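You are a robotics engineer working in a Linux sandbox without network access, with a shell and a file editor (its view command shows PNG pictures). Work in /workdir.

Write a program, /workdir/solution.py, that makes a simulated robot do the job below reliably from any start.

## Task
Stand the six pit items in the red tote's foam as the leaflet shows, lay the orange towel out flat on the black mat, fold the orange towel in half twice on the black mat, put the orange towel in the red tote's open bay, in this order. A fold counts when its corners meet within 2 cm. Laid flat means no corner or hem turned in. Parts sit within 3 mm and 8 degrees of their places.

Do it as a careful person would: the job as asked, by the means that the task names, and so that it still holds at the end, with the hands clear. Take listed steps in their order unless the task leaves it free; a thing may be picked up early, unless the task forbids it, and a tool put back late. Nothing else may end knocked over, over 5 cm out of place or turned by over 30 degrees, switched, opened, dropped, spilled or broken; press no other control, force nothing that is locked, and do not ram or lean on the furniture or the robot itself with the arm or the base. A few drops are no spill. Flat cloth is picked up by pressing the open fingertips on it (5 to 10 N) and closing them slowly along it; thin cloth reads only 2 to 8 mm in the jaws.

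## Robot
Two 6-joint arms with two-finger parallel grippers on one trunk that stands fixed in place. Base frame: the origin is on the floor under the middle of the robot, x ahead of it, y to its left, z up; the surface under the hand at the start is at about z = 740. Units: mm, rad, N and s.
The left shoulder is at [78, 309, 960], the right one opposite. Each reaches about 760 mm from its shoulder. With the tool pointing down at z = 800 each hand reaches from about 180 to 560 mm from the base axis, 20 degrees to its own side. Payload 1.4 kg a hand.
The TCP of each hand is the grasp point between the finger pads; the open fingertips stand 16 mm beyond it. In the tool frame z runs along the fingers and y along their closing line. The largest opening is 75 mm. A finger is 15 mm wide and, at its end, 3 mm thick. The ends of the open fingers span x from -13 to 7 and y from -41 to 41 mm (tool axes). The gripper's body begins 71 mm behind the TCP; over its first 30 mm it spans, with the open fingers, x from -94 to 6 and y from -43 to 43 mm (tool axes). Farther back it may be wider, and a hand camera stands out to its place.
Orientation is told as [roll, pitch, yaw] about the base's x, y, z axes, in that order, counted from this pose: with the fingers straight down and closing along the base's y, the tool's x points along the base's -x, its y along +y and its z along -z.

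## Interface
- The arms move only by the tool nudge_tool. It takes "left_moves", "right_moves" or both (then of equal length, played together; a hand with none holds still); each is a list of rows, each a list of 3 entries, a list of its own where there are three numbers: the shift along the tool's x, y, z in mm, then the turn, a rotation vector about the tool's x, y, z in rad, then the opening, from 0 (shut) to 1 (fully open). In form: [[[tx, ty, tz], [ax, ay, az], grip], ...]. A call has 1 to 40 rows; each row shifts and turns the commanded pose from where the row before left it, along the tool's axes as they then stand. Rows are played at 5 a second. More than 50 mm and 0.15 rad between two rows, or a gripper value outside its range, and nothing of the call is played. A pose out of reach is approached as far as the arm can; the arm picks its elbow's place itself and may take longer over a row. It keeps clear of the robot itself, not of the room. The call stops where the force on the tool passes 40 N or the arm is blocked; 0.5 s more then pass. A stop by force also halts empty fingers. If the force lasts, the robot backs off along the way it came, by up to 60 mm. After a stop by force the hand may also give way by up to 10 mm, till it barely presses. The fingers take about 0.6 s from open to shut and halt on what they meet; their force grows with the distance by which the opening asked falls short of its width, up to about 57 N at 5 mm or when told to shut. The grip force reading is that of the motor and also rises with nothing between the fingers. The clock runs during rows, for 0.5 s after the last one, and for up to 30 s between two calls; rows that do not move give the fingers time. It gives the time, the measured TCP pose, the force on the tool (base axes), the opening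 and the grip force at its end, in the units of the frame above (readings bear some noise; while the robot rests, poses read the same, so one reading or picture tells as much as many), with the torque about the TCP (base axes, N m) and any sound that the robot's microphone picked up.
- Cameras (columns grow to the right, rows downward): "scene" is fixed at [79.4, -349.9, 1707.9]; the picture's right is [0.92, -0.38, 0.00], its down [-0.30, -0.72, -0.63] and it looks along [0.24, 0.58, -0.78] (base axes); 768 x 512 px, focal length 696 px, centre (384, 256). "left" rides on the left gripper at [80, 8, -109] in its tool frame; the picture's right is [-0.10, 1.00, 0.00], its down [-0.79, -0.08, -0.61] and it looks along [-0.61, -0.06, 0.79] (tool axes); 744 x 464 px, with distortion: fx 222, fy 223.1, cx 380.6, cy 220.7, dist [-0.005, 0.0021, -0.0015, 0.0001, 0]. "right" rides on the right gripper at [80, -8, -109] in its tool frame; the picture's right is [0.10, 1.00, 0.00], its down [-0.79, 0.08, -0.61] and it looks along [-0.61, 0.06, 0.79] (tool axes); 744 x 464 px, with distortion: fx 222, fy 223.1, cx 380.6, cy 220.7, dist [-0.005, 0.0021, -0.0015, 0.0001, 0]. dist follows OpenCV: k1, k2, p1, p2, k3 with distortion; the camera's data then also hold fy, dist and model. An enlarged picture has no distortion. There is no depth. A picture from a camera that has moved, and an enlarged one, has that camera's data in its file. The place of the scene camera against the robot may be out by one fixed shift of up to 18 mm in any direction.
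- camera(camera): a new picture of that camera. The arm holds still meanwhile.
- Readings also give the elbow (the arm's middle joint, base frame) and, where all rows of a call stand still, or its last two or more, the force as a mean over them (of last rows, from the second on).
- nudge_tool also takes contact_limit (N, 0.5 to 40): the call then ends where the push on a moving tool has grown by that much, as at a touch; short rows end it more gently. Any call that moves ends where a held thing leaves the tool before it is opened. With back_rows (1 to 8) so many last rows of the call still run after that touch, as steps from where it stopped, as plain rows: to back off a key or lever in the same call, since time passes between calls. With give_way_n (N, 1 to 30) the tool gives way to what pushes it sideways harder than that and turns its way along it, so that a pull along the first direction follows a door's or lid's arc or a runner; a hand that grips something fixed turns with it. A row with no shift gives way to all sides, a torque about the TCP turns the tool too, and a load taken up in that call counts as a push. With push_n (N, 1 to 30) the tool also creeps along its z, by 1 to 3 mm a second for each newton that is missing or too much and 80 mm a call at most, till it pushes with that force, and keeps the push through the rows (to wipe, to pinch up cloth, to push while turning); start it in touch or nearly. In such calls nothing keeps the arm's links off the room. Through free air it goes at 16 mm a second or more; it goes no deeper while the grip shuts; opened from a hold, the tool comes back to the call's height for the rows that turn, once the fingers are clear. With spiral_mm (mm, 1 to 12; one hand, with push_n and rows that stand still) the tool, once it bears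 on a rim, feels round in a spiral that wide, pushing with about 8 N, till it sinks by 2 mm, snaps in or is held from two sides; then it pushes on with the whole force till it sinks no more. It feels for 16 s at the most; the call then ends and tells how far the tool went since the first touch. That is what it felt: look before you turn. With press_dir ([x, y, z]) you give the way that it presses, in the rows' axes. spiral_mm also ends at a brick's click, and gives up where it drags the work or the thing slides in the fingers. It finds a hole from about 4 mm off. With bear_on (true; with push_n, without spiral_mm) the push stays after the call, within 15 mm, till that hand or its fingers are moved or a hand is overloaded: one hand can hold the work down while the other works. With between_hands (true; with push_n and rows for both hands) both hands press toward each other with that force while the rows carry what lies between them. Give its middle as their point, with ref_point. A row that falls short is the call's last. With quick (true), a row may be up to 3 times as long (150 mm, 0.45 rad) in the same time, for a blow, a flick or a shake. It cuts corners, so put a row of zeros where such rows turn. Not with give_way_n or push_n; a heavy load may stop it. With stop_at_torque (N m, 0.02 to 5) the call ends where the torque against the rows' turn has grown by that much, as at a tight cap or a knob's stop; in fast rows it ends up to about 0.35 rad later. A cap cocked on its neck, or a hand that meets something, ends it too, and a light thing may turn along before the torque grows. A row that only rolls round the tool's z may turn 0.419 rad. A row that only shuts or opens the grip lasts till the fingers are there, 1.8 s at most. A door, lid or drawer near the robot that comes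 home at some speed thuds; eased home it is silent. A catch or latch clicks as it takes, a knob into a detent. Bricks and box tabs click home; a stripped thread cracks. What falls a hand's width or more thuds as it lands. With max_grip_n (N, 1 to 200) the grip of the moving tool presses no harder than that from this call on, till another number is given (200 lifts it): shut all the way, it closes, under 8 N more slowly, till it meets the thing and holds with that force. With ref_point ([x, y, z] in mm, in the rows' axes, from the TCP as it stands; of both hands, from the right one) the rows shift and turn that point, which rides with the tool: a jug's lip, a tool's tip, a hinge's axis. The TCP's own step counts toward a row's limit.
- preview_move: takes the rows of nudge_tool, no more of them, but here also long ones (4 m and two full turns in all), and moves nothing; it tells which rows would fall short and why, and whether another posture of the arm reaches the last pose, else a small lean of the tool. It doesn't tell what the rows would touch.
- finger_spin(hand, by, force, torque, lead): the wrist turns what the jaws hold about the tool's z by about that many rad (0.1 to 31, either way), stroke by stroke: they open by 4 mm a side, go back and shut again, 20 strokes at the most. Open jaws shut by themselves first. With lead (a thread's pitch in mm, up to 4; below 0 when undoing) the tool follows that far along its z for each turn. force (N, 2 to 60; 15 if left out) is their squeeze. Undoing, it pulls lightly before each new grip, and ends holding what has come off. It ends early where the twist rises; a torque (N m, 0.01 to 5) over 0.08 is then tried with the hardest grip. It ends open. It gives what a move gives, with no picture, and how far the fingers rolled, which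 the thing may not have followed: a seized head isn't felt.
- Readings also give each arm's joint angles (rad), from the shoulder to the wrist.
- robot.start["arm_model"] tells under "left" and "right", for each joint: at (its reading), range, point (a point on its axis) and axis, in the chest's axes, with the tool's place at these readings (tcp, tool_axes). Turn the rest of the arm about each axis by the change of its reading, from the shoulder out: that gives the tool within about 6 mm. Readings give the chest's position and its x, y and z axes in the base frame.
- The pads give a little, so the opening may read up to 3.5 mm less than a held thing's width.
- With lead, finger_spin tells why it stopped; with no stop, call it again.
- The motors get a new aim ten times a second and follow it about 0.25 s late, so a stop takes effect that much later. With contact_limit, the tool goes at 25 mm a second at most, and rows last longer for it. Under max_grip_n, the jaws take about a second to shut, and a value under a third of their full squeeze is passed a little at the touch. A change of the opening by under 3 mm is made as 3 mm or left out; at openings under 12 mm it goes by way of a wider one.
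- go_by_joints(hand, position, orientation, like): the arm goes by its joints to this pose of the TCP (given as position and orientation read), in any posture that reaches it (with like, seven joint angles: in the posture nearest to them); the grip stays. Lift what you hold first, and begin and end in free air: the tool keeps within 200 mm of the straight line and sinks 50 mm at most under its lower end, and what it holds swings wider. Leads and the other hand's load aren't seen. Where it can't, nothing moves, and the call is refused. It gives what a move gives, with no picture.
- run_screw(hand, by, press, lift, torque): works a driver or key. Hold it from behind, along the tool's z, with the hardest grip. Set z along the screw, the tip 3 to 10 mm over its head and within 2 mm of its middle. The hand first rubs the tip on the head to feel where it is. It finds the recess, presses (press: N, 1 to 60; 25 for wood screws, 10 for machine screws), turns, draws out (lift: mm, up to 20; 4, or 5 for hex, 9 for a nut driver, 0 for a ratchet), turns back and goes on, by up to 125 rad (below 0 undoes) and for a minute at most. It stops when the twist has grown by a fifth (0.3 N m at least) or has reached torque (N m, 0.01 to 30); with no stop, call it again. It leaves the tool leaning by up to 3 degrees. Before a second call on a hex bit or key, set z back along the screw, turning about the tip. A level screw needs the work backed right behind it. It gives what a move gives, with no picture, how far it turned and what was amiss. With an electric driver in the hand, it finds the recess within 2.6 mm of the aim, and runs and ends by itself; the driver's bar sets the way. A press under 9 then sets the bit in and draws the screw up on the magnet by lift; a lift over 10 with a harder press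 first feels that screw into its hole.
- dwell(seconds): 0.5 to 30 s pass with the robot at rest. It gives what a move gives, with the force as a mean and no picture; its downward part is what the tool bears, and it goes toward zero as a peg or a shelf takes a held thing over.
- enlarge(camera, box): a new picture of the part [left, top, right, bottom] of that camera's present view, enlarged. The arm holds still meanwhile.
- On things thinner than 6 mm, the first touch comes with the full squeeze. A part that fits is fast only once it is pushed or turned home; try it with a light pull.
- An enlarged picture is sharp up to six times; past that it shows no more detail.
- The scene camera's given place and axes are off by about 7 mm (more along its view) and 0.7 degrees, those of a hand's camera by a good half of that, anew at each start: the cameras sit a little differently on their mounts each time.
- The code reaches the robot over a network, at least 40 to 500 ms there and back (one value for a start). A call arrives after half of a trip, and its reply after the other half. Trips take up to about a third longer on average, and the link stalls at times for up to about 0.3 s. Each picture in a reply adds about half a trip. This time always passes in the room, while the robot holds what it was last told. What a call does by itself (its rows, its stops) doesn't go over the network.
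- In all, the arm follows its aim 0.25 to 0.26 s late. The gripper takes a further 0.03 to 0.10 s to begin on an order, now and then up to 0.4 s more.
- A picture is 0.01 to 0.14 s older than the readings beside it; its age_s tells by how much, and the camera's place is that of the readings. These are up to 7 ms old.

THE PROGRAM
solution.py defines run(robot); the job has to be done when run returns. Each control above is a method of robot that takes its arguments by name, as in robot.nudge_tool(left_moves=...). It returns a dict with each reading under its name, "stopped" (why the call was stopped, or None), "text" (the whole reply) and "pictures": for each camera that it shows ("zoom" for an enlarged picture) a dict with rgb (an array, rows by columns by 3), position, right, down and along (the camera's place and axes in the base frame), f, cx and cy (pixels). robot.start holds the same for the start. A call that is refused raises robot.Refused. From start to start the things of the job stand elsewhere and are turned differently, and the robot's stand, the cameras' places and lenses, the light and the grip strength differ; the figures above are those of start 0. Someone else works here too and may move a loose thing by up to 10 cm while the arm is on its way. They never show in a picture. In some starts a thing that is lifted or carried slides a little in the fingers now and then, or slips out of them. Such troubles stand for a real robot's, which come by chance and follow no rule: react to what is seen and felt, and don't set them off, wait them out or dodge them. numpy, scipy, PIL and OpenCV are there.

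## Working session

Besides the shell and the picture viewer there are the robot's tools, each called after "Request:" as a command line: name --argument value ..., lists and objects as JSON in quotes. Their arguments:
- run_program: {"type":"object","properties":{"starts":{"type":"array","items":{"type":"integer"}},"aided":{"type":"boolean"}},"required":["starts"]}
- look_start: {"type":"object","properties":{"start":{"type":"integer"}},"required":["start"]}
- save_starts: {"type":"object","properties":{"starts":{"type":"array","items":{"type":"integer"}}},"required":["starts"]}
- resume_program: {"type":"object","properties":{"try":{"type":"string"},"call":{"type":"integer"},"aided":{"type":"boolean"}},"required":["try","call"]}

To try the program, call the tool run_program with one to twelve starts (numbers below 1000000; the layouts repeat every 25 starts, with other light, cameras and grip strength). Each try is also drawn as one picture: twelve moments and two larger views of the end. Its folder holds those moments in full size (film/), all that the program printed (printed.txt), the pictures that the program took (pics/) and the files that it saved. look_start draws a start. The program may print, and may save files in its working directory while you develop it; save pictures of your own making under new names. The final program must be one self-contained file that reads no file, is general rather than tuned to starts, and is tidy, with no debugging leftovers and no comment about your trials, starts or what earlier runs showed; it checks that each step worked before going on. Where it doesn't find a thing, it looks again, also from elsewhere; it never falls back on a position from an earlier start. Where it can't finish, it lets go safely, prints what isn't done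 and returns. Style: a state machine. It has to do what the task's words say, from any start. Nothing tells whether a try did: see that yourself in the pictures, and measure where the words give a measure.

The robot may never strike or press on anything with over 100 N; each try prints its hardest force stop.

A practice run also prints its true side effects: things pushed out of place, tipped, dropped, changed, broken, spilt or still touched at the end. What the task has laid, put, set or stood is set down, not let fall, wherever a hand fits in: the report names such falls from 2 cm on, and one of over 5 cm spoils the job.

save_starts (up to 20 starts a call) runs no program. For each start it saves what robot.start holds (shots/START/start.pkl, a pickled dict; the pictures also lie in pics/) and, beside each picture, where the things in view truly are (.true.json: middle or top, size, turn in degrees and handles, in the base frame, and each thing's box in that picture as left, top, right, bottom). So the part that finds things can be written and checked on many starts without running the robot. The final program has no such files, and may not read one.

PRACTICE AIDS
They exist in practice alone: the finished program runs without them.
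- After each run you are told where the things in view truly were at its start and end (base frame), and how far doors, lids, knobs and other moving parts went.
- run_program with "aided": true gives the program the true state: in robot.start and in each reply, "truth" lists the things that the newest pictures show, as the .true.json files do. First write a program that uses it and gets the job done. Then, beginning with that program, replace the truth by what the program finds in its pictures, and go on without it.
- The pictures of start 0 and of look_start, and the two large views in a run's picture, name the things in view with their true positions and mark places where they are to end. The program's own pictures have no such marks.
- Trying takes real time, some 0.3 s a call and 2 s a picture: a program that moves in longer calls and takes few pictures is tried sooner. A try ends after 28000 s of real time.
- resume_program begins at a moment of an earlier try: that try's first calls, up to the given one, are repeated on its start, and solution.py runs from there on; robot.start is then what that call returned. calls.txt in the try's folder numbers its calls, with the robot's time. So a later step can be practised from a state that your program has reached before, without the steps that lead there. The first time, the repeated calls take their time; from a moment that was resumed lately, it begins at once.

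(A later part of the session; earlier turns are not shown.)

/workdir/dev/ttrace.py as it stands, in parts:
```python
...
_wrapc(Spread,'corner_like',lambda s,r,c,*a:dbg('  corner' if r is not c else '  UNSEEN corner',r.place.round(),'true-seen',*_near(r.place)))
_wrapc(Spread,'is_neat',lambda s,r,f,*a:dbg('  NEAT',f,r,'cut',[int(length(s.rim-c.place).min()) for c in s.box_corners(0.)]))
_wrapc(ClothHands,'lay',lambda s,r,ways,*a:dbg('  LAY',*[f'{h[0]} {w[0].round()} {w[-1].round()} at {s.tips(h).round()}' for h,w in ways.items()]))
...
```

```bash
cd /workdir/dev; sed -i "s/_wrapc(Spread,'is_neat',lambda s,r,f,\*a:dbg('  NEAT',f,r,'cut',/_wrapc(Spread,'is_neat',lambda s,r,f,*a,**k:k or dbg('  NEAT',f,r,'cut',/" ttrace.py; grep -n "is_neat" ttrace.py; grep -n "gauge" ../runs/083_start121/log.txt | cut -c1-260 | tail -30; cat ../src/40_items.py
```

```text
32:_wrapc(Spread,'is_neat',lambda s,r,f,*a,**k:k or dbg('  NEAT',f,r,'cut',[int(length(s.rim-c.place).min()) for c in s.box_corners(0.)]))
160:     check_seat purple step gauge 30 0.48 [ 1.55 -4.37 -0.08] [-1.65 -0.66  0.74] mid [ -90.47 -352.87   52.36] tilt 47.3 (array([ -89., -349.,   33.]), -90.0, 9)
161:     check_seat purple step gauge 44 0.54 [ 5.39  9.17 -0.  ] [ 8.07  4.97 -0.4 ] mid [ -82.07 -347.79   46.08] tilt 38.48 (array([ -89., -349.,   33.]), -90.0, 9)
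162:     check_seat purple step gauge 52 0.57 [7.46 4.5  1.47] [9.15 1.56 0.98] mid [ -81.55 -352.53   27.81] tilt 44.77 (array([ -89., -349.,   33.]), -90.0, 9)
163:     check_seat purple step gauge 33 0.39 [-12.58   7.92  -1.88] [ 7.9  -2.66  1.03] mid [ -82.25 -358.08   47.51] tilt 34.4 (array([ -89., -349.,   33.]), -90.0, 9)
164:STATE choose purple step gauge (array([ -89., -349.,   33.]), -90.0, 9) call 66 real 160
517:     check_seat purple step gauge 52 0.68 [ 0.48 -2.36 -1.31] [ 0.99 -0.58  0.41] mid [ -87.96 -355.41   26.91] tilt 2.41 (array([ -89., -349.,   33.]), -90.0, 9)
518:     check_seat purple step gauge 53 0.68 [-0.73 -2.48  0.69] [-2.19  0.95  4.93] mid [ -91.14 -354.5    40.87] tilt 13.8 (array([ -89., -349.,   33.]), -90.0, 9)
519:     check_seat purple step gauge 70 0.88 [ -3.33 -11.33  -0.79] [-1.34  4.    0.27] mid [ -89.85 -351.27   34.52] tilt 6.96 (array([ -89., -349.,   33.]), -90.0, 9)
520:     check_seat purple step gauge 21 0.28 [  3.85 -17.81   1.29] [-0.76  2.26 -0.11] mid [ -89.09 -352.57   27.67] tilt 5.08 (array([ -89., -349.,   33.]), -90.0, 9)
521:     check_seat purple step gauge 51 0.65 [ 14.33 -13.5    1.09] [-2.18  2.32  3.19] mid [ -90.69 -352.08   37.44] tilt 5.38 (array([ -89., -349.,   33.]), -90.0, 9)
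522:     check_seat purple step gauge 45 0.59 [11.11 -3.7   0.18] [-1.66  3.67  1.84] mid [ -90.61 -350.54   37.78] tilt 4.86 (array([ -89., -349.,   33.]), -90.0, 9)
523:     check_seat purple step gauge 54 0.69 [13.12  7.14 -0.06] [-0.57  2.1   1.72] mid [ -89.96 -352.3    35.97] tilt 4.14 (array([ -89., -349.,   33.]), -90.0, 9)
524:     check_seat purple step gauge 36 0.5 [-7.68  2.57 -1.55] [ 3.49 -0.91 -1.32] mid [ -86.08 -355.74   26.46] tilt 14.13 (array([ -89., -349.,   33.]), -90.0, 9)
525:     check_seat purple step gauge 58 0.75 [-2.71  8.9   0.69] [-0.33  4.18 -0.41] mid [ -89.72 -351.08   33.84] tilt 7.52 (array([ -89., -349.,   33.]), -90.0, 9)
526:     check_seat purple step gauge 47 0.59 [-12.34  -4.32   0.96] [-2.92 -0.36 -0.05] mid [ -91.87 -356.5    45.22] tilt 19.57 (array([ -89., -349.,   33.]), -90.0, 9)
527:     check_seat purple step gauge 34 0.4 [ -6.93 -12.83  -2.82] [ 4.66  1.42 -0.58] mid [ -83.37 -354.34   41.11] tilt 18.18 (array([ -89., -349.,   33.]), -90.0, 9)
528:     check_seat purple step gauge 41 0.51 [  2.92 -14.01  -1.73] [5.38 3.35 1.68] mid [ -82.27 -351.48   29.7 ] tilt 17.81 (array([ -89., -349.,   33.]), -90.0, 9)
529:     check_seat purple step gauge 39 0.51 [ 7.75 -8.31 -4.05] [0.5  3.72 1.92] mid [ -87.52 -350.18   43.6 ] tilt 20.15 (array([ -89., -349.,   33.]), -90.0, 9)
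530:     check_seat purple step gauge 31 0.53 [ -1.63 -14.8    0.61] [-1.65  1.43 -0.05] mid [ -90.6  -352.1    45.21] tilt 36.02 (array([ -89., -349.,   33.]), -90.0, 9)
531:     check_seat purple step gauge 45 0.6 [12.7  -8.4   4.12] [5.65 1.85 4.53] mid [ -84.22 -352.06   46.22] tilt 32.27 (array([ -89., -349.,   33.]), -90.0, 9)
532:     check_seat purple step gauge 37 0.51 [-4.9   9.78 -1.32] [ 3.19 -0.75 -1.54] mid [ -87.07 -355.58   26.48] tilt 22.32 (array([ -89., -349.,   33.]), -90.0, 9)
533:     check_seat purple step gauge 50 0.62 [-5.78  2.76  1.42] [-0.81  1.53 -0.84] mid [ -90.69 -354.23   40.84] tilt 25.53 (array([ -89., -349.,   33.]), -90.0, 9)
534:     check_seat purple step gauge 47 0.6 [  3.68 -16.59  -1.53] [-3.36 -3.16 -0.86] mid [ -92.32 -359.87   50.76] tilt 54.54 (array([ -89., -349.,   33.]), -90.0, 9)
535:     check_seat purple step gauge 42 0.48 [ -6.74 -11.91   3.29] [ 1.24 -1.32 -0.87] mid [ -86.39 -357.48   45.6 ] tilt 35.54 (array([ -89., -349.,   33.]), -90.0, 9)
536:     check_seat purple step gauge 27 0.31 [  7.23 -14.68  -3.28] [ 5.31 -0.28 -0.71] mid [ -81.77 -355.11   26.12] tilt 34.91 (array([ -89., -349.,   33.]), -90.0, 9)
537:     check_seat purple step gauge 21 0.27 [ 14.31 -13.82  -5.04] [0.44 2.37 0.75] mid [ -87.18 -351.13   47.23] tilt 28.88 (array([ -89., -349.,   33.]), -90.0, 9)
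538:     check_seat purple step gauge 19 0.44 [ -0.12 -11.94  -1.92] [-3.   -2.81 -0.71] mid [ -91.95 -355.76   50.91] tilt 49.67 (array([ -89., -349.,   33.]), -90.0, 9)
539:     check_seat purple step gauge 42 0.58 [11.85  7.2   1.02] [5.51 0.2  1.33] mid [ -84.77 -353.3    47.81] tilt 35.37 (array([ -89., -349.,   33.]), -90.0, 9)
540:     check_seat purple step gauge 63 0.74 [ 1.12 -2.86  0.28] [ 8.71 -0.8  -0.07] mid [ -82.12 -355.62   26.76] tilt 51.57 (array([ -89., -349.,   33.]), -90.0, 9)
541:     check_seat purple step gauge 36 0.43 [-7.28  1.67 -2.7 ] [ 5.38 -1.44 -0.05] mid [ -84.9  -357.59   46.43] tilt 42.63 (array([ -89., -349.,   33.]), -90.0, 9)
# ---------------------------------------------------------------- standing the items in the foam

ITEM_GRIP_N = 35
PICK_PLAY, RELEASE_PLAY = 16.0, 8.0
TOTE_ROOM_X, TOTE_ROOM_Y = 30.0, 26.0      # how far the tote can slide before it meets the leaflet or the mat


def grasps_of(item):
    """Tool poses in the item's frame, as [like turn of the item, kind of grasp], with each kind's width and cost."""
    kinds = []
    for azimuth in np.arange(0, 2 * np.pi / item.symmetry - 0.01, np.pi / 2):
        width = 2 * (item.half[0] if item.round else abs(turn_about(2, azimuth)[:2, 1] @ item.half))
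        for lean, back in itertools.product(np.radians(np.arange(-180, 180, 7.5)), (0, 9)):
            if width < FULL_OPENING - 10:
                tool = pose([0, -9 * (item.symmetry == 1), item.grip_height], tool_turn(azimuth, lean))
                kinds.append((tool @ pose([0, 0, -back]), round(width), back / 15 + width / 100))
    tools, widths, costs = map(np.array, zip(*kinds))
    return flat_pose(0, 0, np.arange(item.symmetry) * 2 * np.pi / item.symmetry)[:, None] @ tools, widths, costs


def block_of(item, frame):
    if frame[2, 2] > 0.95:
        return Block(frame, item.half, item.height)
    points = carry(frame, item.points)
    middle, sides, degrees = cv2.minAreaRect(np.float32(points[:, :2]))
    return Block(flat_pose(*middle, np.radians(degrees)), (sides[0] / 2, sides[1] / 2), points[:, 2].max())


def like_turn(item, frame, wanted):
    """Among the poses in which the item looks as in this one, the one turned most like the wanted pose."""
    count = 360 if item.round else item.symmetry
    frames = frame @ flat_pose(0, 0, np.arange(count) * 2 * np.pi / count)
    return frames[np.sum(frames[:, :3, :3] * wanted[:3, :3], (1, 2)).argmax()]


def leaning_poses(item, seat):
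    """Poses in which the item leans on the rim of its pocket."""
    pivot = pose([0, 0, FOAM_TOP - POCKET_FLOOR])
    turns = from_rotvec(np.vstack([at_height(tilt * ring(8), 0.0) for tilt in (0.25, 0.55, 0.85)]))
    frames = seat @ pivot @ pose(np.zeros(3), turns) @ inverse(pivot)
    return shifted(frames, np.outer(POCKET_FLOOR - carry(frames, item.points)[..., 2].min(1), UP))


@dataclass
class Transfer:
    """One pick and place; the grasp is the tool's pose in the item's frame."""
    hand: str
    grasp: np.ndarray
    width: float
    start: np.ndarray
    end: np.ndarray
    into_pocket: bool


class Packer:
    """States that stand the six items in the foam; each state gives the next one."""

    def __init__(self, rig):
        self.rig = rig
        self.poses = {}
        self.item = self.transfer = self.tote_home = None
        self.cramped, self.drawn_out = list(ITEMS.values()), False
        self.setbacks = Counter()
        self.chance = np.random.default_rng(0)

    def undone(self):
        return [f"stand the {name} in the foam" for name in ITEMS if name not in self.rig.filled]

    def begin(self):
        rig = self.rig
        pictures = [rig.look(camera, MAT_CORNERS, margin=8) for camera in ("scene",) + HANDS]
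        self.tote_home = rig.calibration.tote
        self.survey(pictures, 0.5)
        heap = towel_heap(pictures)
        if heap is not None:
            rig.blocks["towel"] = heap
        return self.choose

    def choose(self):
        waiting = [item for name, item in ITEMS.items() if name not in self.rig.filled and self.setbacks[name] < 12]
        if not waiting:
            return self.finish
        for self.item in waiting:
            if self.item.name not in self.poses:
                return self.search
        swept = self.swept_by_tote()
        in_the_way = [item for item in waiting
                      if swept is not None and swept.across(carry(self.poses[item.name], item.points)).min() < 0]
        if swept is not None and not in_the_way:
            return self.draw_tote_out
        self.item = (in_the_way or waiting)[0]
        self.transfer = self.plan(swept)
        return self.hover

    def search(self):
        rig, item = self.rig, self.item
        if self.setbacks[item.name]:
            self.check_seat(self.view_pocket(rig.pocket(item)), item)
            if item.name in self.poses:
                return self.choose
        for hand, target in rig.lookouts():
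            rig.go(hand, rig.viewpoint(hand, target, 300), opening=FULL_OPENING)
            rig.look(hand)
            picture = rig.look(hand, target + at_height(ring(8) * 190, 0.0))
            self.survey([picture], 0.6)
            sure, frame = find_item(picture, item, rig.calibration.tote, tipped=True)
            if sure > 0.3 and self.examine(hand, item, frame):
                return self.choose
        self.setbacks[item.name] += 5
        raise StepFailed(f"the {item.name} is nowhere to be seen")

    def hover(self):
        rig, item, transfer = self.rig, self.item, self.transfer
        tool = transfer.start @ transfer.grasp
        tool[2, 3] = carry(transfer.start, item.points)[:, 2].max() + FINGERTIP + 20
        rig.go(transfer.hand, tool, opening=FULL_OPENING)
        self.survey([rig.look(transfer.hand)], 0.68)
        if not self.examine(transfer.hand, item, self.poses[item.name]):
            raise StepFailed(f"the {item.name} is not where it was seen")
        self.note(item, like_turn(item, self.poses[item.name], transfer.start))
        if length(carry(self.poses[item.name] - transfer.start, item.points)).max() < 7 and item.name not in rig.filled:
            return self.pick
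        self.setbacks[item.name] += 0.4
        return self.choose

    def pick(self):
        rig, item, transfer, hand = self.rig, self.item, self.transfer, self.transfer.hand
        tool = self.poses[item.name] @ transfer.grasp
        rig.grip(hand, transfer.width + PICK_PLAY)
        rig.settle(hand, shifted(tool, (rig.tool(hand)[2, 3] - tool[2, 3] - 10) * UP), within=3.5, tries=3)
        if rig.lower(hand, tool):
            raise StepFailed(f"the fingers met something on their way down to the {item.name}")
        rig.settle(hand, tool, within=1.3, tries=3)
        rig.grip(hand, transfer.width - 1, rows=3, max_grip_n=ITEM_GRIP_N)
        rig.grip(hand, 0)
        if not -4.5 < rig.width(hand) - transfer.width < 2.5:
            raise StepFailed(f"the fingers did not close on the {item.name}")
        grasp = inverse(self.poses[item.name]) @ rig.tool(hand)
        across = carry(inverse(grasp), item.points)[:, 1]
        self.forget(item)
        self.hold(grasp @ pose([0, (across.min() + across.max()) / 2, 0]))
        rig.lift(hand, 25)
        return self.carry_over

    def carry_over(self):
        """Takes the item over its place, and again if that turns out to be elsewhere or is not made out."""
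        rig, hand = self.rig, self.transfer.hand
        for _ in range(3):
            self.check_hold()
            goal = self.end_tool(32 if self.transfer.into_pocket else 18)
            rig.make_way(hand, goal)
            rig.glide(hand, goal)
            if not self.look_in_hand() and self.transfer.into_pocket:
                rig.look("scene")
                rig.lift(hand, 40)
                rig.look(hand)
            elif length((self.end_tool() - goal)[:2, 3]) < 12:
                break
        return self.insert if self.transfer.into_pocket else self.set_down

    def insert(self):
        rig, hand = self.rig, self.transfer.hand
        depth = FOAM_TOP - POCKET_FLOOR
        for attempt in range(4):
            if rig.pose_costs(hand, self.end_tool(4)[None], rig.width(hand))[0] >= NEVER:
                raise StepFailed(f"the {self.item.name} sits badly in the fingers")
            rig.settle(hand, self.end_tool(depth + 7), within=1.5)
            self.look_in_hand()
            rig.settle(hand, self.end_tool(depth + 2), within=0.6)
            rig.shift(hand, -24 * UP, speed=3, contact_limit=8)
            if self.height_left() > 3.5:
                rig.shift(hand, -20 * UP, speed=3, contact_limit=6)
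            if attempt and self.height_left() > 3.5:
                rig.play({hand: [rig.aim[hand]] * 2}, push_n=8, spiral_mm=4, press_dir=(-rig.tool(hand)[2, :3]).tolist())
            self.check_hold()
            if self.height_left() < 7:
                return self.release
            rig.lift(hand, 22)
            rig.calibration.loosen("tote", [1, 1, 0.005])
        raise StepFailed(f"the {self.item.name} does not go into its pocket")

    def set_down(self):
        self.rig.settle(self.transfer.hand, self.end_tool(6), within=2, tries=3)
        self.rig.shift(self.transfer.hand, -14 * UP, speed=3, contact_limit=6)
        return self.release

    def release(self):
        rig, item, transfer, hand = self.rig, self.item, self.transfer, self.transfer.hand
        plays = [play for play in (24, 16, 12) if rig.clearance(hand, rig.joints(hand), ("table", "foam", "rim"),
                                                                transfer.width + play) > 2]
        rig.grip(hand, transfer.width + max(plays, default=RELEASE_PLAY), rows=3)
        rig.load[hand] = None
        rig.lift(hand, item.height + 15)
        rig.calibration.loosen("tote", [0.7, 0.7, 0.004])
        self.note(item, transfer.end)
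        if transfer.into_pocket:
            rig.filled.add(item.name)
        self.survey([rig.look(hand)], 0.68, but=item)
        if transfer.into_pocket and not self.check_seat(hand, item):
            raise StepFailed(f"the {item.name} is not seated")
        self.setbacks[item.name] += 0.6
        return self.choose

    def draw_tote_out(self):
        self.drag_tote(shifted(self.tote_home, self.tote_shift()), lift=6)
        self.cramped, self.drawn_out = [], True
        return self.choose

    def finish(self):
        rig = self.rig
        hand = self.view_pocket(rig.calibration.tote @ flat_pose(*FOAM_MIDDLE, 0, FOAM_TOP))
        seated = [self.check_seat(hand, ITEMS[name]) for name in sorted(rig.filled)]
        return self.slide_tote_back if all(seated) else self.choose

    def slide_tote_back(self):
        shift = (self.rig.calibration.tote - self.tote_home)[:3, 3]
        if self.drawn_out and length(shift) > 45 and self.setbacks["tote"] < 3:
            self.setbacks["tote"] += 1
            self.drag_tote(shifted(self.tote_home, [TOTE_ROOM_X, TOTE_ROOM_Y / 2, 0]), lift=0)
        return None

    def recover(self):
        """Sets down what is still held, lets go and rises."""
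        rig = self.rig
        if self.item is not None:
            self.setbacks[self.item.name] += 1
        for hand in HANDS:
            if rig.holds(hand) and self.transfer.into_pocket:
                return self.put_aside
            rig.let_go(hand)
        return self.choose if self.tote_home is not None else self.begin

    def put_aside(self):
        rig, transfer = self.rig, self.transfer
        transfer.into_pocket = False
        rig.lift(transfer.hand, 20)
        frames = self.relay_poses(replace(self.item, symmetry=1), False)
        costs = rig.pose_costs(transfer.hand, frames @ transfer.grasp, transfer.width + PICK_PLAY)
        transfer.end = frames[(costs + frames[:, 1, 3] / 500).argmin()]
        return self.carry_over

    def note(self, item, frame):
        self.poses[item.name] = frame
        self.rig.blocks[item.name] = block_of(item, frame)

    def forget(self, item):
        self.poses.pop(item.name, None)
        self.rig.blocks.pop(item.name, None)
        self.rig.filled.discard(item.name)

    def survey(self, pictures, least, but=None):
        """Notes the waiting items that the pictures show in a new place."""
        for name, item in ITEMS.items():
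            if name not in self.rig.filled and item is not but:
                sure, frame = max((find_item(picture, item, self.rig.calibration.tote) for picture in pictures),
                                  key=lambda match: match[0])
                if sure > least and (name not in self.poses or self.rig.blocks[name].across(frame[:3, 3]) > 0):
                    self.note(item, frame)

    def examine(self, hand, item, frame):
        """Finds the item anew in an enlarged picture of its place; tells whether it is there."""
        if length((frame - self.rig.pocket(item))[:2, 3]) < 20 and carry(frame, item.points)[:, 2].min() < FOAM_TOP - 4:
            self.check_seat(hand, item)
            return item.name in self.poses
        picture = self.rig.look(hand, carry(frame, item.points), margin=25)
        sure, found = find_item(picture, item, self.rig.calibration.tote, tipped=True, expected=frame)
        self.forget(item)
        if sure > 0.45 or sure > 0.35 and length((found - frame)[:3, 3]) < 6:
            self.note(item, found)
        return item.name in self.poses

    def view_pocket(self, pocket):
        rig, hand = self.rig, self.rig.nearest_hand(pocket[:3, 3])
        rig.go(hand, rig.viewpoint(hand, pocket[:3, 3], self.chance.uniform(200, 280)), opening=FULL_OPENING)
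        rig.look(hand)
        return hand

    def check_seat(self, hand, item):
        """Whether the item stands upright and fully down in its pocket, as far as it is in sight. If it leans there,
        its pose is noted, so that it is taken anew."""
        rig = self.rig
        picture = rig.look(hand, carry(rig.pocket(item), item.points), margin=25)
        seat = rig.pocket(item)
        for other in map(ITEMS.get, rig.filled):
            if length(rig.pocket(other)[:2, 3] - picture.eye[:2]) < length(seat[:2, 3] - picture.eye[:2]):
                picture.hide_hull(carry(rig.pocket(other), other.points), 1)
        sunk = item.sunk(seat)
        frame, fit = fit_item(picture, sunk, seat, np.diag(np.square([0.02, 0.02, 0.02, 0.6, 0.6, 1.5])))
        coloured = not item.hues or match_colour(picture, likeness(picture, item.hues), sunk, seat, 2)[0] > 0.06
        fits = fit.share > 0.45 and abs(frame[2, 3] - seat[2, 3]) < 3.5 and frame[2, 2] > np.cos(np.radians(7))
        hidden = picture.shows(picture.project(carry(seat, sunk.points))).mean() < 0.4
        seated = coloured and fits or hidden and item.name in rig.filled
        self.forget(item)
        least = max(1.2 * fit.share, 0.75)
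        for guess in leaning_poses(item, seat) if least < 1 and not hidden else ():
            frame, fit = fit_item(picture, item.sunk(guess), guess, np.diag(np.square([0.12, 0.12, 0.05, 2.5, 2.5, 2.5])))
            if fit.share > least and fit.matched > 30 and frame[2, 2] < np.cos(np.radians(9)):
                self.note(item, frame)
                seated, least = False, fit.share
        if seated:
            self.note(item, seat)
            rig.filled.add(item.name)
        return seated

    def grasp_costs(self, hand, frames, play):
        """For each pose of the item and kind of grasp: what it costs, and with which like turn."""
        grasps, widths, extra = grasps_of(self.item)
        tools = frames[:, None, None] @ grasps
        costs = np.zeros(tools.shape[:-2]) + extra
        for width in set(widths):
            costs[..., widths == width] += self.rig.pose_costs(hand, tools[:, :, widths == width], width + play,
                                                               (self.item.name,))
        return costs.min(1), costs.argmin(1)

    def relay_poses(self, item, tipped, barred=None):
        """Poses on free parts of the mat where the item can be set down and taken anew."""
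        spots = at_height(np.array(list(itertools.product(np.arange(-135, 136, 30), np.arange(-200, 201, 40)))), 10.0)
        room = self.rig.distance(spots, (item.name, "table"))
        if barred is not None:
            room = np.minimum(room, barred.across(spots))
        frames = []
        for rest, span in item.resting_poses(tipped):
            free = spots[room >= min(length(carry(rest, item.points)[:, :2]).max() + 15, room.max())]
            for spot in self.chance.permutation(free)[:10 if tipped else 24]:
                frames += [flat_pose(*spot[:2], yaw) @ rest for yaw in np.arange(0, span - 0.1, np.pi / 6)]
        return np.array(frames)

    def plan(self, barred):
        """The first transfer of the cheapest chain that ends in the pocket, or else off the barred area."""
        item, start = self.item, self.poses[self.item.name]
        grasps, widths, _ = grasps_of(item)
        stops = [(start[None], PICK_PLAY), (self.rig.pocket(item)[None], RELEASE_PLAY)]
        for enough in (2.5, NEVER / 2):
            frames = np.concatenate([part for part, _ in stops])
            costs, turns = np.stack([np.concatenate([self.grasp_costs(hand, *stop) for stop in stops], 1)
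                                     for hand in HANDS], 2)
            costs += min(0.3 * int(self.setbacks[item.name]), 1.5) * self.chance.random(costs.shape)
            costs[1] += 2 * np.arccos(-grasps[0, :, 2, 2]) ** 2
            to_go = np.where(np.arange(len(frames)) == 1, 0.0, NEVER)
            for _ in range(3):
                to_go[2:] = (costs[2:] + (costs + to_go[:, None, None]).min(0)).min((1, 2)) + 1.0
            if barred is not None:
                to_go[1], to_go[2:] = NEVER, length(frames[2:, :3, 3] - start[:3, 3]) / 300
            total = costs[0] + costs + to_go[:, None, None]
            end, hand, kind = np.unravel_index(total.argmin(), total.shape)
            if total.min() < enough:
                taken, put = (grasps[int(turns[i, hand, kind]), kind] for i in (0, end))
                return Transfer(HANDS[hand], taken, widths[kind], start, frames[end] @ put @ inverse(taken), end == 1)
            stops.append((self.relay_poses(item, start[2, 2] < 0.9, barred), PICK_PLAY))
        if self.rig.obstacles()["trunk"].across(carry(self.rig.pocket(item), item.points)).min() < 10:
            self.cramped = [item]
        if self.setbacks[item.name] >= 2:
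            del self.poses[item.name]
        raise StepFailed(f"no grasp takes the {item.name} to its pocket")

    def hold(self, grasp):
        self.transfer.grasp = grasp
        self.rig.load[self.transfer.hand] = carry(inverse(grasp), self.item.points[::4])

    def check_hold(self):
        if self.rig.width(self.transfer.hand) < self.transfer.width - 8:
            raise StepFailed(f"the {self.item.name} slipped")

    def look_in_hand(self):
        """Measures how the item sits between the fingers; tells whether the camera also made out where it is."""
        rig, item, hand = self.rig, self.item, self.transfer.hand
        self.check_hold()
        locked = rig.look(hand).locked
        points = carry(rig.tool(hand) @ inverse(self.transfer.grasp), item.points[item.points[:, 2] < 53])
        picture = rig.look(hand, np.vstack([points, points - 15 * UP]), margin=22)
        tool = rig.tool(hand)
        axes = np.kron(np.eye(2), tool[:3, :3])

        def refit(frame, slid):
            doubt = [0.012, 0.05 * slid, 0.012, 2 * slid, 0.7, 2 * slid]
            return fit_item(picture, item, frame, axes @ np.diag(np.square(doubt)) @ axes.T)

        believed = tool @ inverse(self.transfer.grasp)
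        (frame, fit), (slid_frame, slid_fit) = refit(believed, 1), refit(refit(believed, 4)[0], 1)
        if slid_fit.matched > 1.1 * fit.matched and slid_fit.share > fit.share:
            frame, fit = slid_frame, slid_fit
        if fit.share > 0.4:
            self.hold(inverse(frame) @ tool)
        return locked or picture.locked

    def end_tool(self, above=0.0):
        end = self.transfer.end
        if self.transfer.into_pocket:
            end = like_turn(self.item, self.rig.pocket(self.item), end)
        return shifted(end @ self.transfer.grasp, above * UP)

    def height_left(self):
        return (self.rig.tool(self.transfer.hand) - self.end_tool())[2, 3]

    def tote_shift(self):
        """The least shift of the tote that brings the cramped pockets out from under the robot's shoulder plate."""
        shifts = np.array([(0, 0, 0)] + [(TOTE_ROOM_X, y, 0) for y in range(-30, 160, 2)], float)
        points = np.vstack([carry(self.tote_home @ flat_pose(*item.middle, 0), item.points) for item in self.cramped])
        room = self.rig.obstacles()["trunk"].across(points + shifts[:, None]).min(1)
        return shifts[np.argmax(np.minimum(room, 10) - 0.02 * length(shifts) - 8 * (length(shifts) > 45))]

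    def swept_by_tote(self):
        """The area that has to be free for drawing the tote out; None if it can stay where it is."""
        if not self.cramped or not (self.drawn_out or self.tote_shift().any()):
            return None
        return Block(shifted(self.tote_home, self.tote_shift()), tuple(TOTE_HALF + 18), RIM_TOP)

    def drag_tote(self, goal, lift):
        """Slides the tote to a pose by a grip on its rim, which is lifted a little to get it onto the mat."""
        rig = self.rig
        grasps = np.array([pose([x, TOTE_HALF[1] - 1.5, RIM_TOP], tool_turn(azimuth, lean))
                           for x in range(-30, 100, 15) for azimuth in (0, np.pi) for lean in (-0.25, 0, 0.25, 0.5)])
        costs = np.array([rig.pose_costs(hand, np.array([rig.calibration.tote, goal])[:, None] @ grasps, 26, ("rim",))
                          for hand in HANDS]).sum(1) + abs(grasps[:, 0, 3] + 15) / 100
        side, best = np.unravel_index(costs.argmin(), costs.shape)
        if costs.min() >= NEVER:
            raise StepFailed("no hand reaches the tote's rim")
        hand = HANDS[side]
        rig.go(hand, shifted(rig.calibration.tote @ grasps[best], 40 * UP), opening=26)
        rig.look(hand)
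        tool = rig.calibration.tote @ grasps[best]
        rig.settle(hand, shifted(tool, 28 * UP), within=3, tries=3)
        if rig.lower(hand, tool):
            raise StepFailed("the fingers met something on their way down to the rim")
        rig.settle(hand, tool, within=1.5, tries=3)
        rig.grip(hand, 0, rows=3, max_grip_n=ITEM_GRIP_N)
        grasp = inverse(rig.calibration.tote) @ rig.tool(hand)
        rig.shift(hand, 2.7 * lift * UP, speed=6)
        for height in (lift, 0):
            blocked = rig.lower(hand, shifted(goal @ grasp, height * UP), limit=20)
            if not blocked:
                rig.settle(hand, shifted(goal @ grasp, height * UP), within=2.5, tries=1)
            tote = rig.tool(hand) @ inverse(grasp)
            rig.calibration.move_tote([*tote[:2, 3], heading(tote[:, 0])])
            rig.look(hand)
            grasp = inverse(shifted(rig.calibration.tote, tote[2, 3] * UP)) @ rig.tool(hand)
            if blocked:
                break
        rig.let_go(hand)
        rig.calibration.loosen("tote", [3, 3, 0.02])
        rig.look(hand)
        if length((rig.calibration.tote - goal)[:2, 3]) > 9:
            raise StepFailed("the tote did not follow")
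```

```bash
cd /workdir/dev; sed -n 95,164p ../runs/083_start121/log.txt | cut -c1-230; sed -n 505,517p ../runs/083_start121/log.txt | cut -c1-200; ls ../runs/083_start121/pics | sed -n 15,40p | tr '\n' ' '
```

```text
     fix right 76 0.84 d [-0.7 -0.6 -0.2] [ 3.9 -0.4  1.3] sd [1.1 0.6 0.3] tote [ -10.48 -389.47   -0.  ]
  [42] enlarge camera=right box=[269, 96, 510, 246] t=None real=2.1  ['3.08 times; it has an f, cx and cy of its own']
     fix right 15 1.00 d [-0. -0. -0.] [ 0.1 -0.   0. ] sd [1.1 0.7 0.5] tote [ -10.48 -389.47   -0.  ]
     find purple step gauge 0.89 [ -96.58 -108.23   14.6 ] [-0. -0.  1.] (array([ -96., -108.,   14.]), 145.0, 0)
STATE pick purple step gauge (array([ -96., -108.,   14.]), 145.0, 0) call 42 real 104
  [43] nudge_tool rx1 p[383.4, 103.6, 819.8] F[-1.2, -1.4, -0.2] w30.0 g0.0  t=69.2 real=1.8  
  [44] nudge_tool rx3 p[379.5, 101.8, 807.7] F[2.2, 4.1, 0.0] w30.0 g0.0  t=70.5 real=1.0  
  [45] nudge_tool rx2 p[376.7, 105.2, 811.5] F[3.3, 3.5, -1.0] w30.0 g0.0  t=71.6 real=0.6  
  [46] nudge_tool rx8 p[377.2, 106.5, 783.9] F[-5.4, -8.2, 0.0] w30.0 g0.0 contact_limit=12 t=74.0 real=1.0  
  [47] nudge_tool rx2 p[375.7, 105.5, 774.2] F[-1.2, -4.7, 0.3] w30.0 g0.0  t=75.1 real=0.5  
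  [48] nudge_tool rx2 p[376.7, 105.5, 774.3] F[-0.2, 0.2, 1.9] w30.0 g0.1  t=76.2 real=1.2  
  [49] nudge_tool rx3 p[376.4, 105.1, 774.2] F[-2.3, -3.8, 1.0] w14.1 g10.4 max_grip_n=35 t=78.3 real=2.1  
  [50] nudge_tool rx1 p[377.0, 105.1, 774.3] F[2.2, 4.1, 2.0] w14.1 g31.8  t=79.4 real=1.5  
  [51] nudge_tool rx3 p[372.5, 97.9, 779.1] F[-0.4, 0.7, -1.4] w14.1 g32.3  t=80.8 real=1.5  
  [52] nudge_tool rx2 p[374.2, 99.3, 803.2] F[-1.2, -1.1, -2.3] w14.1 g32.0  t=81.9 real=1.9  
STATE carry_over purple step gauge (array([ -99., -112.,   43.]), 145.0, 1) call 52 real 118
  [53] nudge_tool rx32 p[399.9, -153.6, 818.9] F[2.3, 1.2, -1.6] w14.1 g31.9 quick=False t=90.0 real=11.1  
  [54] camera camera=right t=None real=2.9  
     fix right 134 0.99 d [-0.  -0.3  0.2] [-0.9  0.6  0.1] sd [0.5 0.5 0.3] tote [ -10.45 -389.42   -0.  ]
  [55] enlarge camera=right box=[240, 94, 525, 272] t=None real=2.4  ['2.60 times; it has an f, cx and cy of its own']
     fix right 74 0.96 d [ 0. -0.  0.] [-0.  -0.2 -0. ] sd [0.4 0.5 0.3] tote [ -10.46 -389.43   -0.  ]
     refit purple step gauge 44 0.94 [-1.35  0.65 -0.2 ] [-0.03 -1.62 -2.54] mid [ -89.13 -352.7    59.95] tilt 1.15 (array([ -89., -350.,   63.]), -89.0, 0)
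     refit purple step gauge 44 0.94 [-2.05  0.75 -0.29] [-0.03 -1.53 -2.69] mid [ -89.14 -352.6    59.79] tilt 1.85 (array([ -89., -350.,   63.]), -89.0, 0)
     refit purple step gauge 47 0.98 [ 0.44  0.18 -0.14] [-0.08 -0.11 -0.03] mid [ -89.22 -352.71   59.77] tilt 1.5 (array([ -89., -350.,   63.]), -89.0, 0)
STATE insert purple step gauge (array([ -89., -350.,   63.]), -89.0, 0) call 55 real 135
  [56] nudge_tool rx3 p[403.7, -155.8, 812.9] F[-0.9, 0.3, 0.7] w14.1 g31.7  t=92.3 real=1.9  
  [57] nudge_tool rx2 p[400.2, -156.8, 804.5] F[0.5, -0.3, 0.5] w14.1 g31.8  t=93.4 real=1.9  
  [58] camera camera=right t=None real=2.2  
     fix right 127 0.98 d [-0.1 -0.  -0.1] [-0.1 -0.   0.1] sd [0.4 0.4 0.2] tote [ -10.45 -389.43   -0.  ]
  [59] enlarge camera=right box=[242, 97, 522, 272] t=None real=2.1  ['2.65 times; it has an f, cx and cy of its own']
     fix right 71 0.99 d [ 0. -0. -0.] [-0.1 -0.2 -0.1] sd [0.4 0.4 0.3] tote [ -10.46 -389.43   -0.  ]
     refit purple step gauge 45 0.96 [-0.3  -0.18  0.2 ] [ 0.09  0.03 -0.13] mid [ -88.47 -355.85   45.77] tilt 0.89 (array([ -88., -353.,   49.]), -90.0, 1)
     refit purple step gauge 45 0.94 [4.19 0.62 0.29] [-0.7   1.89  4.13] mid [ -89.26 -353.99   50.03] tilt 3.77 (array([ -88., -353.,   49.]), -90.0, 1)
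     refit purple step gauge 43 0.91 [0.05 0.06 0.01] [-0.01  0.01  0.05] mid [ -89.27 -353.97   50.09] tilt 3.82 (array([ -88., -353.,   49.]), -90.0, 1)
  [60] nudge_tool rx2 p[400.7, -155.2, 799.2] F[-0.6, 0.0, 1.1] w14.1 g31.9  t=95.5 real=1.8  
  [61] nudge_tool rx8 p[399.2, -151.5, 790.3] F[-0.4, -0.4, 0.5] w14.1 g31.6 contact_limit=8 t=98.0 real=4.2 stopped in row 8 (right hand): the force on the tool changed by as much as was asked; the commanded pose now lies on the 
  [62] nudge_tool rx7 p[399.0, -151.1, 790.1] F[-0.6, -0.3, 1.2] w14.1 g31.9 contact_limit=6 t=99.7 real=3.4 stopped in row 5 (right hand): the force on the tool changed by as much as was asked; the commanded pose now lies on the 
STATE release purple step gauge (array([ -89., -348.,   36.]), -90.0, 4) call 62 real 153
  [63] nudge_tool rx3 p[399.1, -154.8, 788.8] F[-2.6, -0.6, -0.1] w37.7 g0.0  t=101.5 real=1.6  
  [64] nudge_tool rx4 p[397.4, -154.3, 828.6] F[-0.3, -1.2, -2.9] w37.7 g0.1  t=103.0 real=1.3  
  [65] camera camera=right t=None real=1.8  
     fix right 139 0.99 d [-0.1 -0.  -0.2] [ 0.6 -0.6 -0.1] sd [0.5 0.4 0.3] tote [ -10.83 -389.19   -0.  ]
  [66] enlarge camera=right box=[261, 92, 507, 246] t=None real=1.8  ['3.01 times; it has an f, cx and cy of its own']
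     fix right 64 0.98 d [-0. -0. -0.] [ 0.1 -0.1 -0. ] sd [0.5 0.4 0.3] tote [ -10.85 -389.16   -0.  ]
     check_seat purple step gauge 62 0.76 [ 1.28  1.21 -0.18] [-0.17  0.91 -2.56] mid [ -88.98 -353.18   23.94] tilt 1.76 (array([ -89., -349.,   33.]), -90.0, 9)
     check_seat purple step gauge 50 0.74 [ 5.87 -0.21  0.51] [-0.45  0.81 -4.37] mid [ -89.26 -353.9    31.58] tilt 20.2 (array([ -89., -349.,   33.]), -90.0, 9)
     check_seat purple step gauge 61 0.85 [ -1.06 -10.27  -0.41] [-0.93  0.91 -2.98] mid [ -89.31 -353.62   31.27] tilt 9.07 (array([ -89., -349.,   33.]), -90.0, 9)
     check_seat purple step gauge 76 0.95 [  6.64 -13.7   -0.48] [-0.98  2.31 -0.08] mid [ -89.18 -351.78   27.7 ] tilt 6.67 (array([ -89., -349.,   33.]), -90.0, 9)
     check_seat purple step gauge 54 0.65 [ 3.55 -8.94 -0.72] [-1.49  2.4  -0.33] mid [ -89.87 -351.25   33.92] tilt 6.61 (array([ -89., -349.,   33.]), -90.0, 9)
     check_seat purple step gauge 49 0.58 [ 8.69  1.19 -1.28] [-1.03  1.02 -2.35] mid [ -89.85 -352.45   33.59] tilt 5.79 (array([ -89., -349.,   33.]), -90.0, 9)
     check_seat purple step gauge 67 0.85 [12.06  8.93  0.72] [ 0.12  2.05 -2.66] mid [ -89.14 -351.6    31.59] tilt 2.33 (array([ -89., -349.,   33.]), -90.0, 9)
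     check_seat purple step gauge 66 0.85 [6.03 8.42 1.81] [ 1.15  2.32 -0.21] mid [ -88.29 -351.77   27.57] tilt 8.54 (array([ -89., -349.,   33.]), -90.0, 9)
     check_seat purple step gauge 77 0.99 [-3.08 10.45  0.96] [-0.21  5.02 -2.18] mid [ -89.47 -349.51   32.07] tilt 7.09 (array([ -89., -349.,   33.]), -90.0, 9)
     check_seat purple step gauge 57 0.74 [-2.87 -3.57  0.74] [-0.75  2.84 -4.05] mid [ -89.57 -352.55   41.22] tilt 28.82 (array([ -89., -349.,   33.]), -90.0, 9)
     check_seat purple step gauge 37 0.42 [-8.21  3.59 -0.53] [4.7  1.81 2.38] mid [ -83.19 -353.2    44.07] tilt 29.28 (array([ -89., -349.,   33.]), -90.0, 9)
     check_seat purple step gauge 56 0.62 [-0.36  8.71  0.32] [2.42 2.51 3.43] mid [ -85.1  -351.58   31.45] tilt 40.23 (array([ -89., -349.,   33.]), -90.0, 9)
     check_seat purple step gauge 38 0.48 [ 8.42  4.82 -5.58] [4.6  2.31 3.39] mid [ -83.3  -350.85   45.08] tilt 30.77 (array([ -89., -349.,   33.]), -90.0, 9)
     check_seat purple step gauge 53 0.63 [ 8.57 -1.89 -1.19] [-1.5   3.82 -1.05] mid [ -90.32 -348.96   44.22] tilt 22.99 (array([ -89., -349.,   33.]), -90.0, 9)
     check_seat purple step gauge 50 0.6 [13.4  23.11 -1.63] [0.69 2.32 1.73] mid [ -89.05 -350.85   43.42] tilt 9.02 (array([ -89., -349.,   33.]), -90.0, 9)
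     check_seat purple step gauge 47 0.57 [-6.72 17.65 -1.07] [ 0.94  2.19 -3.25] mid [ -89.18 -351.89   24.77] tilt 15.4 (array([ -89., -349.,   33.]), -90.0, 9)
     check_seat purple step gauge 56 0.7 [-16.75  18.39   1.24] [ 0.96  1.95 -6.76] mid [ -88.78 -353.07   34.93] tilt 6.81 (array([ -89., -349.,   33.]), -90.0, 9)
     check_seat purple step gauge 52 0.79 [-3.43 -3.87  0.92] [-1.48 -1.49 -1.16] mid [ -90.31 -357.45   50.46] tilt 45.36 (array([ -89., -349.,   33.]), -90.0, 9)
     check_seat purple step gauge 27 0.32 [-7.52 -4.14  2.87] [4.89 3.06 4.05] mid [ -82.6  -352.36   50.53] tilt 40.58 (array([ -89., -349.,   33.]), -90.0, 9)
     check_seat purple step gauge 53 0.62 [0.57 2.89 0.33] [4.63 2.54 5.38] mid [ -82.31 -351.56   32.21] tilt 51.6 (array([ -89., -349.,   33.]), -90.0, 9)
     check_seat purple step gauge 33 0.47 [  6.94 -11.41  -4.48] [3.65 2.37 2.77] mid [ -83.84 -350.39   49.25] tilt 35.69 (array([ -89., -349.,   33.]), -90.0, 9)
     check_seat purple step gauge 30 0.48 [ 1.55 -4.37 -0.08] [-1.65 -0.66  0.74] mid [ -90.47 -352.87   52.36] tilt 47.3 (array([ -89., -349.,   33.]), -90.0, 9)
     check_seat purple step gauge 44 0.54 [ 5.39  9.17 -0.  ] [ 8.07  4.97 -0.4 ] mid [ -82.07 -347.79   46.08] tilt 38.48 (array([ -89., -349.,   33.]), -90.0, 9)
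     check_seat purple step gauge 52 0.57 [7.46 4.5  1.47] [9.15 1.56 0.98] mid [ -81.55 -352.53   27.81] tilt 44.77 (array([ -89., -349.,   33.]), -90.0, 9)
     check_seat purple step gauge 33 0.39 [-12.58   7.92  -1.88] [ 7.9  -2.66  1.03] mid [ -82.25 -358.08   47.51] tilt 34.4 (array([ -89., -349.,   33.]), -90.0, 9)
STATE choose purple step gauge (array([ -89., -349.,   33.]), -90.0, 9) call 66 real 160
     check_seat blue cleaner bottle 28 0.35 [6.07 6.35 1.97] [ 1.47  2.39 -0.  ] mid [-142.24 -358.1    43.38] tilt 49.22 (array([-130., -347.,   48.]), -98.0, 0)
  [219] enlarge camera=right box=[309, 76, 446, 161] t=None real=2.4  ['5.43 times; it has an f, cx and cy of its own']
     fix right 25 1.00 d [ 0. -0.  0.] [ 0. -0.  0.] sd [0.6 0.6 0.4] tote [ -11.04 -390.1    -0.  ]
     check_seat clear wheel tube 47 1.0 [-0.12 -0.13  0.01] [-0.07  0.1   1.14] mid [-131.13 -401.67   37.14] tilt 0.17 (array([-131., -400.,   36.]), -180.0, 0)
  [220] enlarge camera=right box=[227, 4, 425, 127] t=None real=1.9  ['3.75 times; it has an f, cx and cy of its own']
     fix right 51 1.00 d [-0. -0.  0.] [ 0. -0. -0.] sd [0.6 0.6 0.4] tote [ -11.04 -390.1    -0.  ]
     check_seat green battery tin 88 0.88 [-0.    0.35 -0.18] [-0.32 -0.69 -1.7 ] mid [-131.57 -468.46   27.3 ] tilt 0.35 (array([-131., -467.,   29.]), 89.0, 0)
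  [221] enlarge camera=right box=[252, 76, 387, 160] t=None real=2.1  ['5.51 times; it has an f, cx and cy of its own']
     fix right 15 1.00 d [ 0. -0.  0.] [0. 0. 0.] sd [0.6 0.6 0.5] tote [ -11.04 -390.1    -0.  ]
     check_seat pink grease pot 57 0.86 [ 0.55  0.85 -0.01] [0.12 0.08 1.71] mid [ -89.08 -449.8    31.21] tilt 1.02 (array([ -88., -449.,   29.]), 48.0, 0)
  [222] enlarge camera=right box=[300, 119, 465, 221] t=None real=2.4  ['4.51 times; it has an f, cx and cy of its own']
     fix right 37 1.00 d [ 0. -0. -0.] [0.  0.1 0.1] sd [0.6 0.6 0.4] tote [ -11.05 -390.05   -0.  ]
     check_seat purple step gauge 52 0.68 [ 0.48 -2.36 -1.31] [ 0.99 -0.58  0.41] mid [ -87.96 -355.41   26.91] tilt 2.41 (array([ -89., -349.,   33.]), -90.0, 9)
005_zoom.json 005_zoom.png 006_scene.json 006_scene.png 007_zoom.json 007_zoom.png 008_zoom.json 008_zoom.png 009_zoom.json 009_zoom.png 012_right.json 012_right.png 013_zoom.json 013_zoom.png 016_right.json 016_right.png 017_zoom.json 017_zoom.png 031_right.json 031_right.png 032_zoom.json 032_zoom.png 035_right.json 035_right.png 036_zoom.json 036_zoom.png 
```

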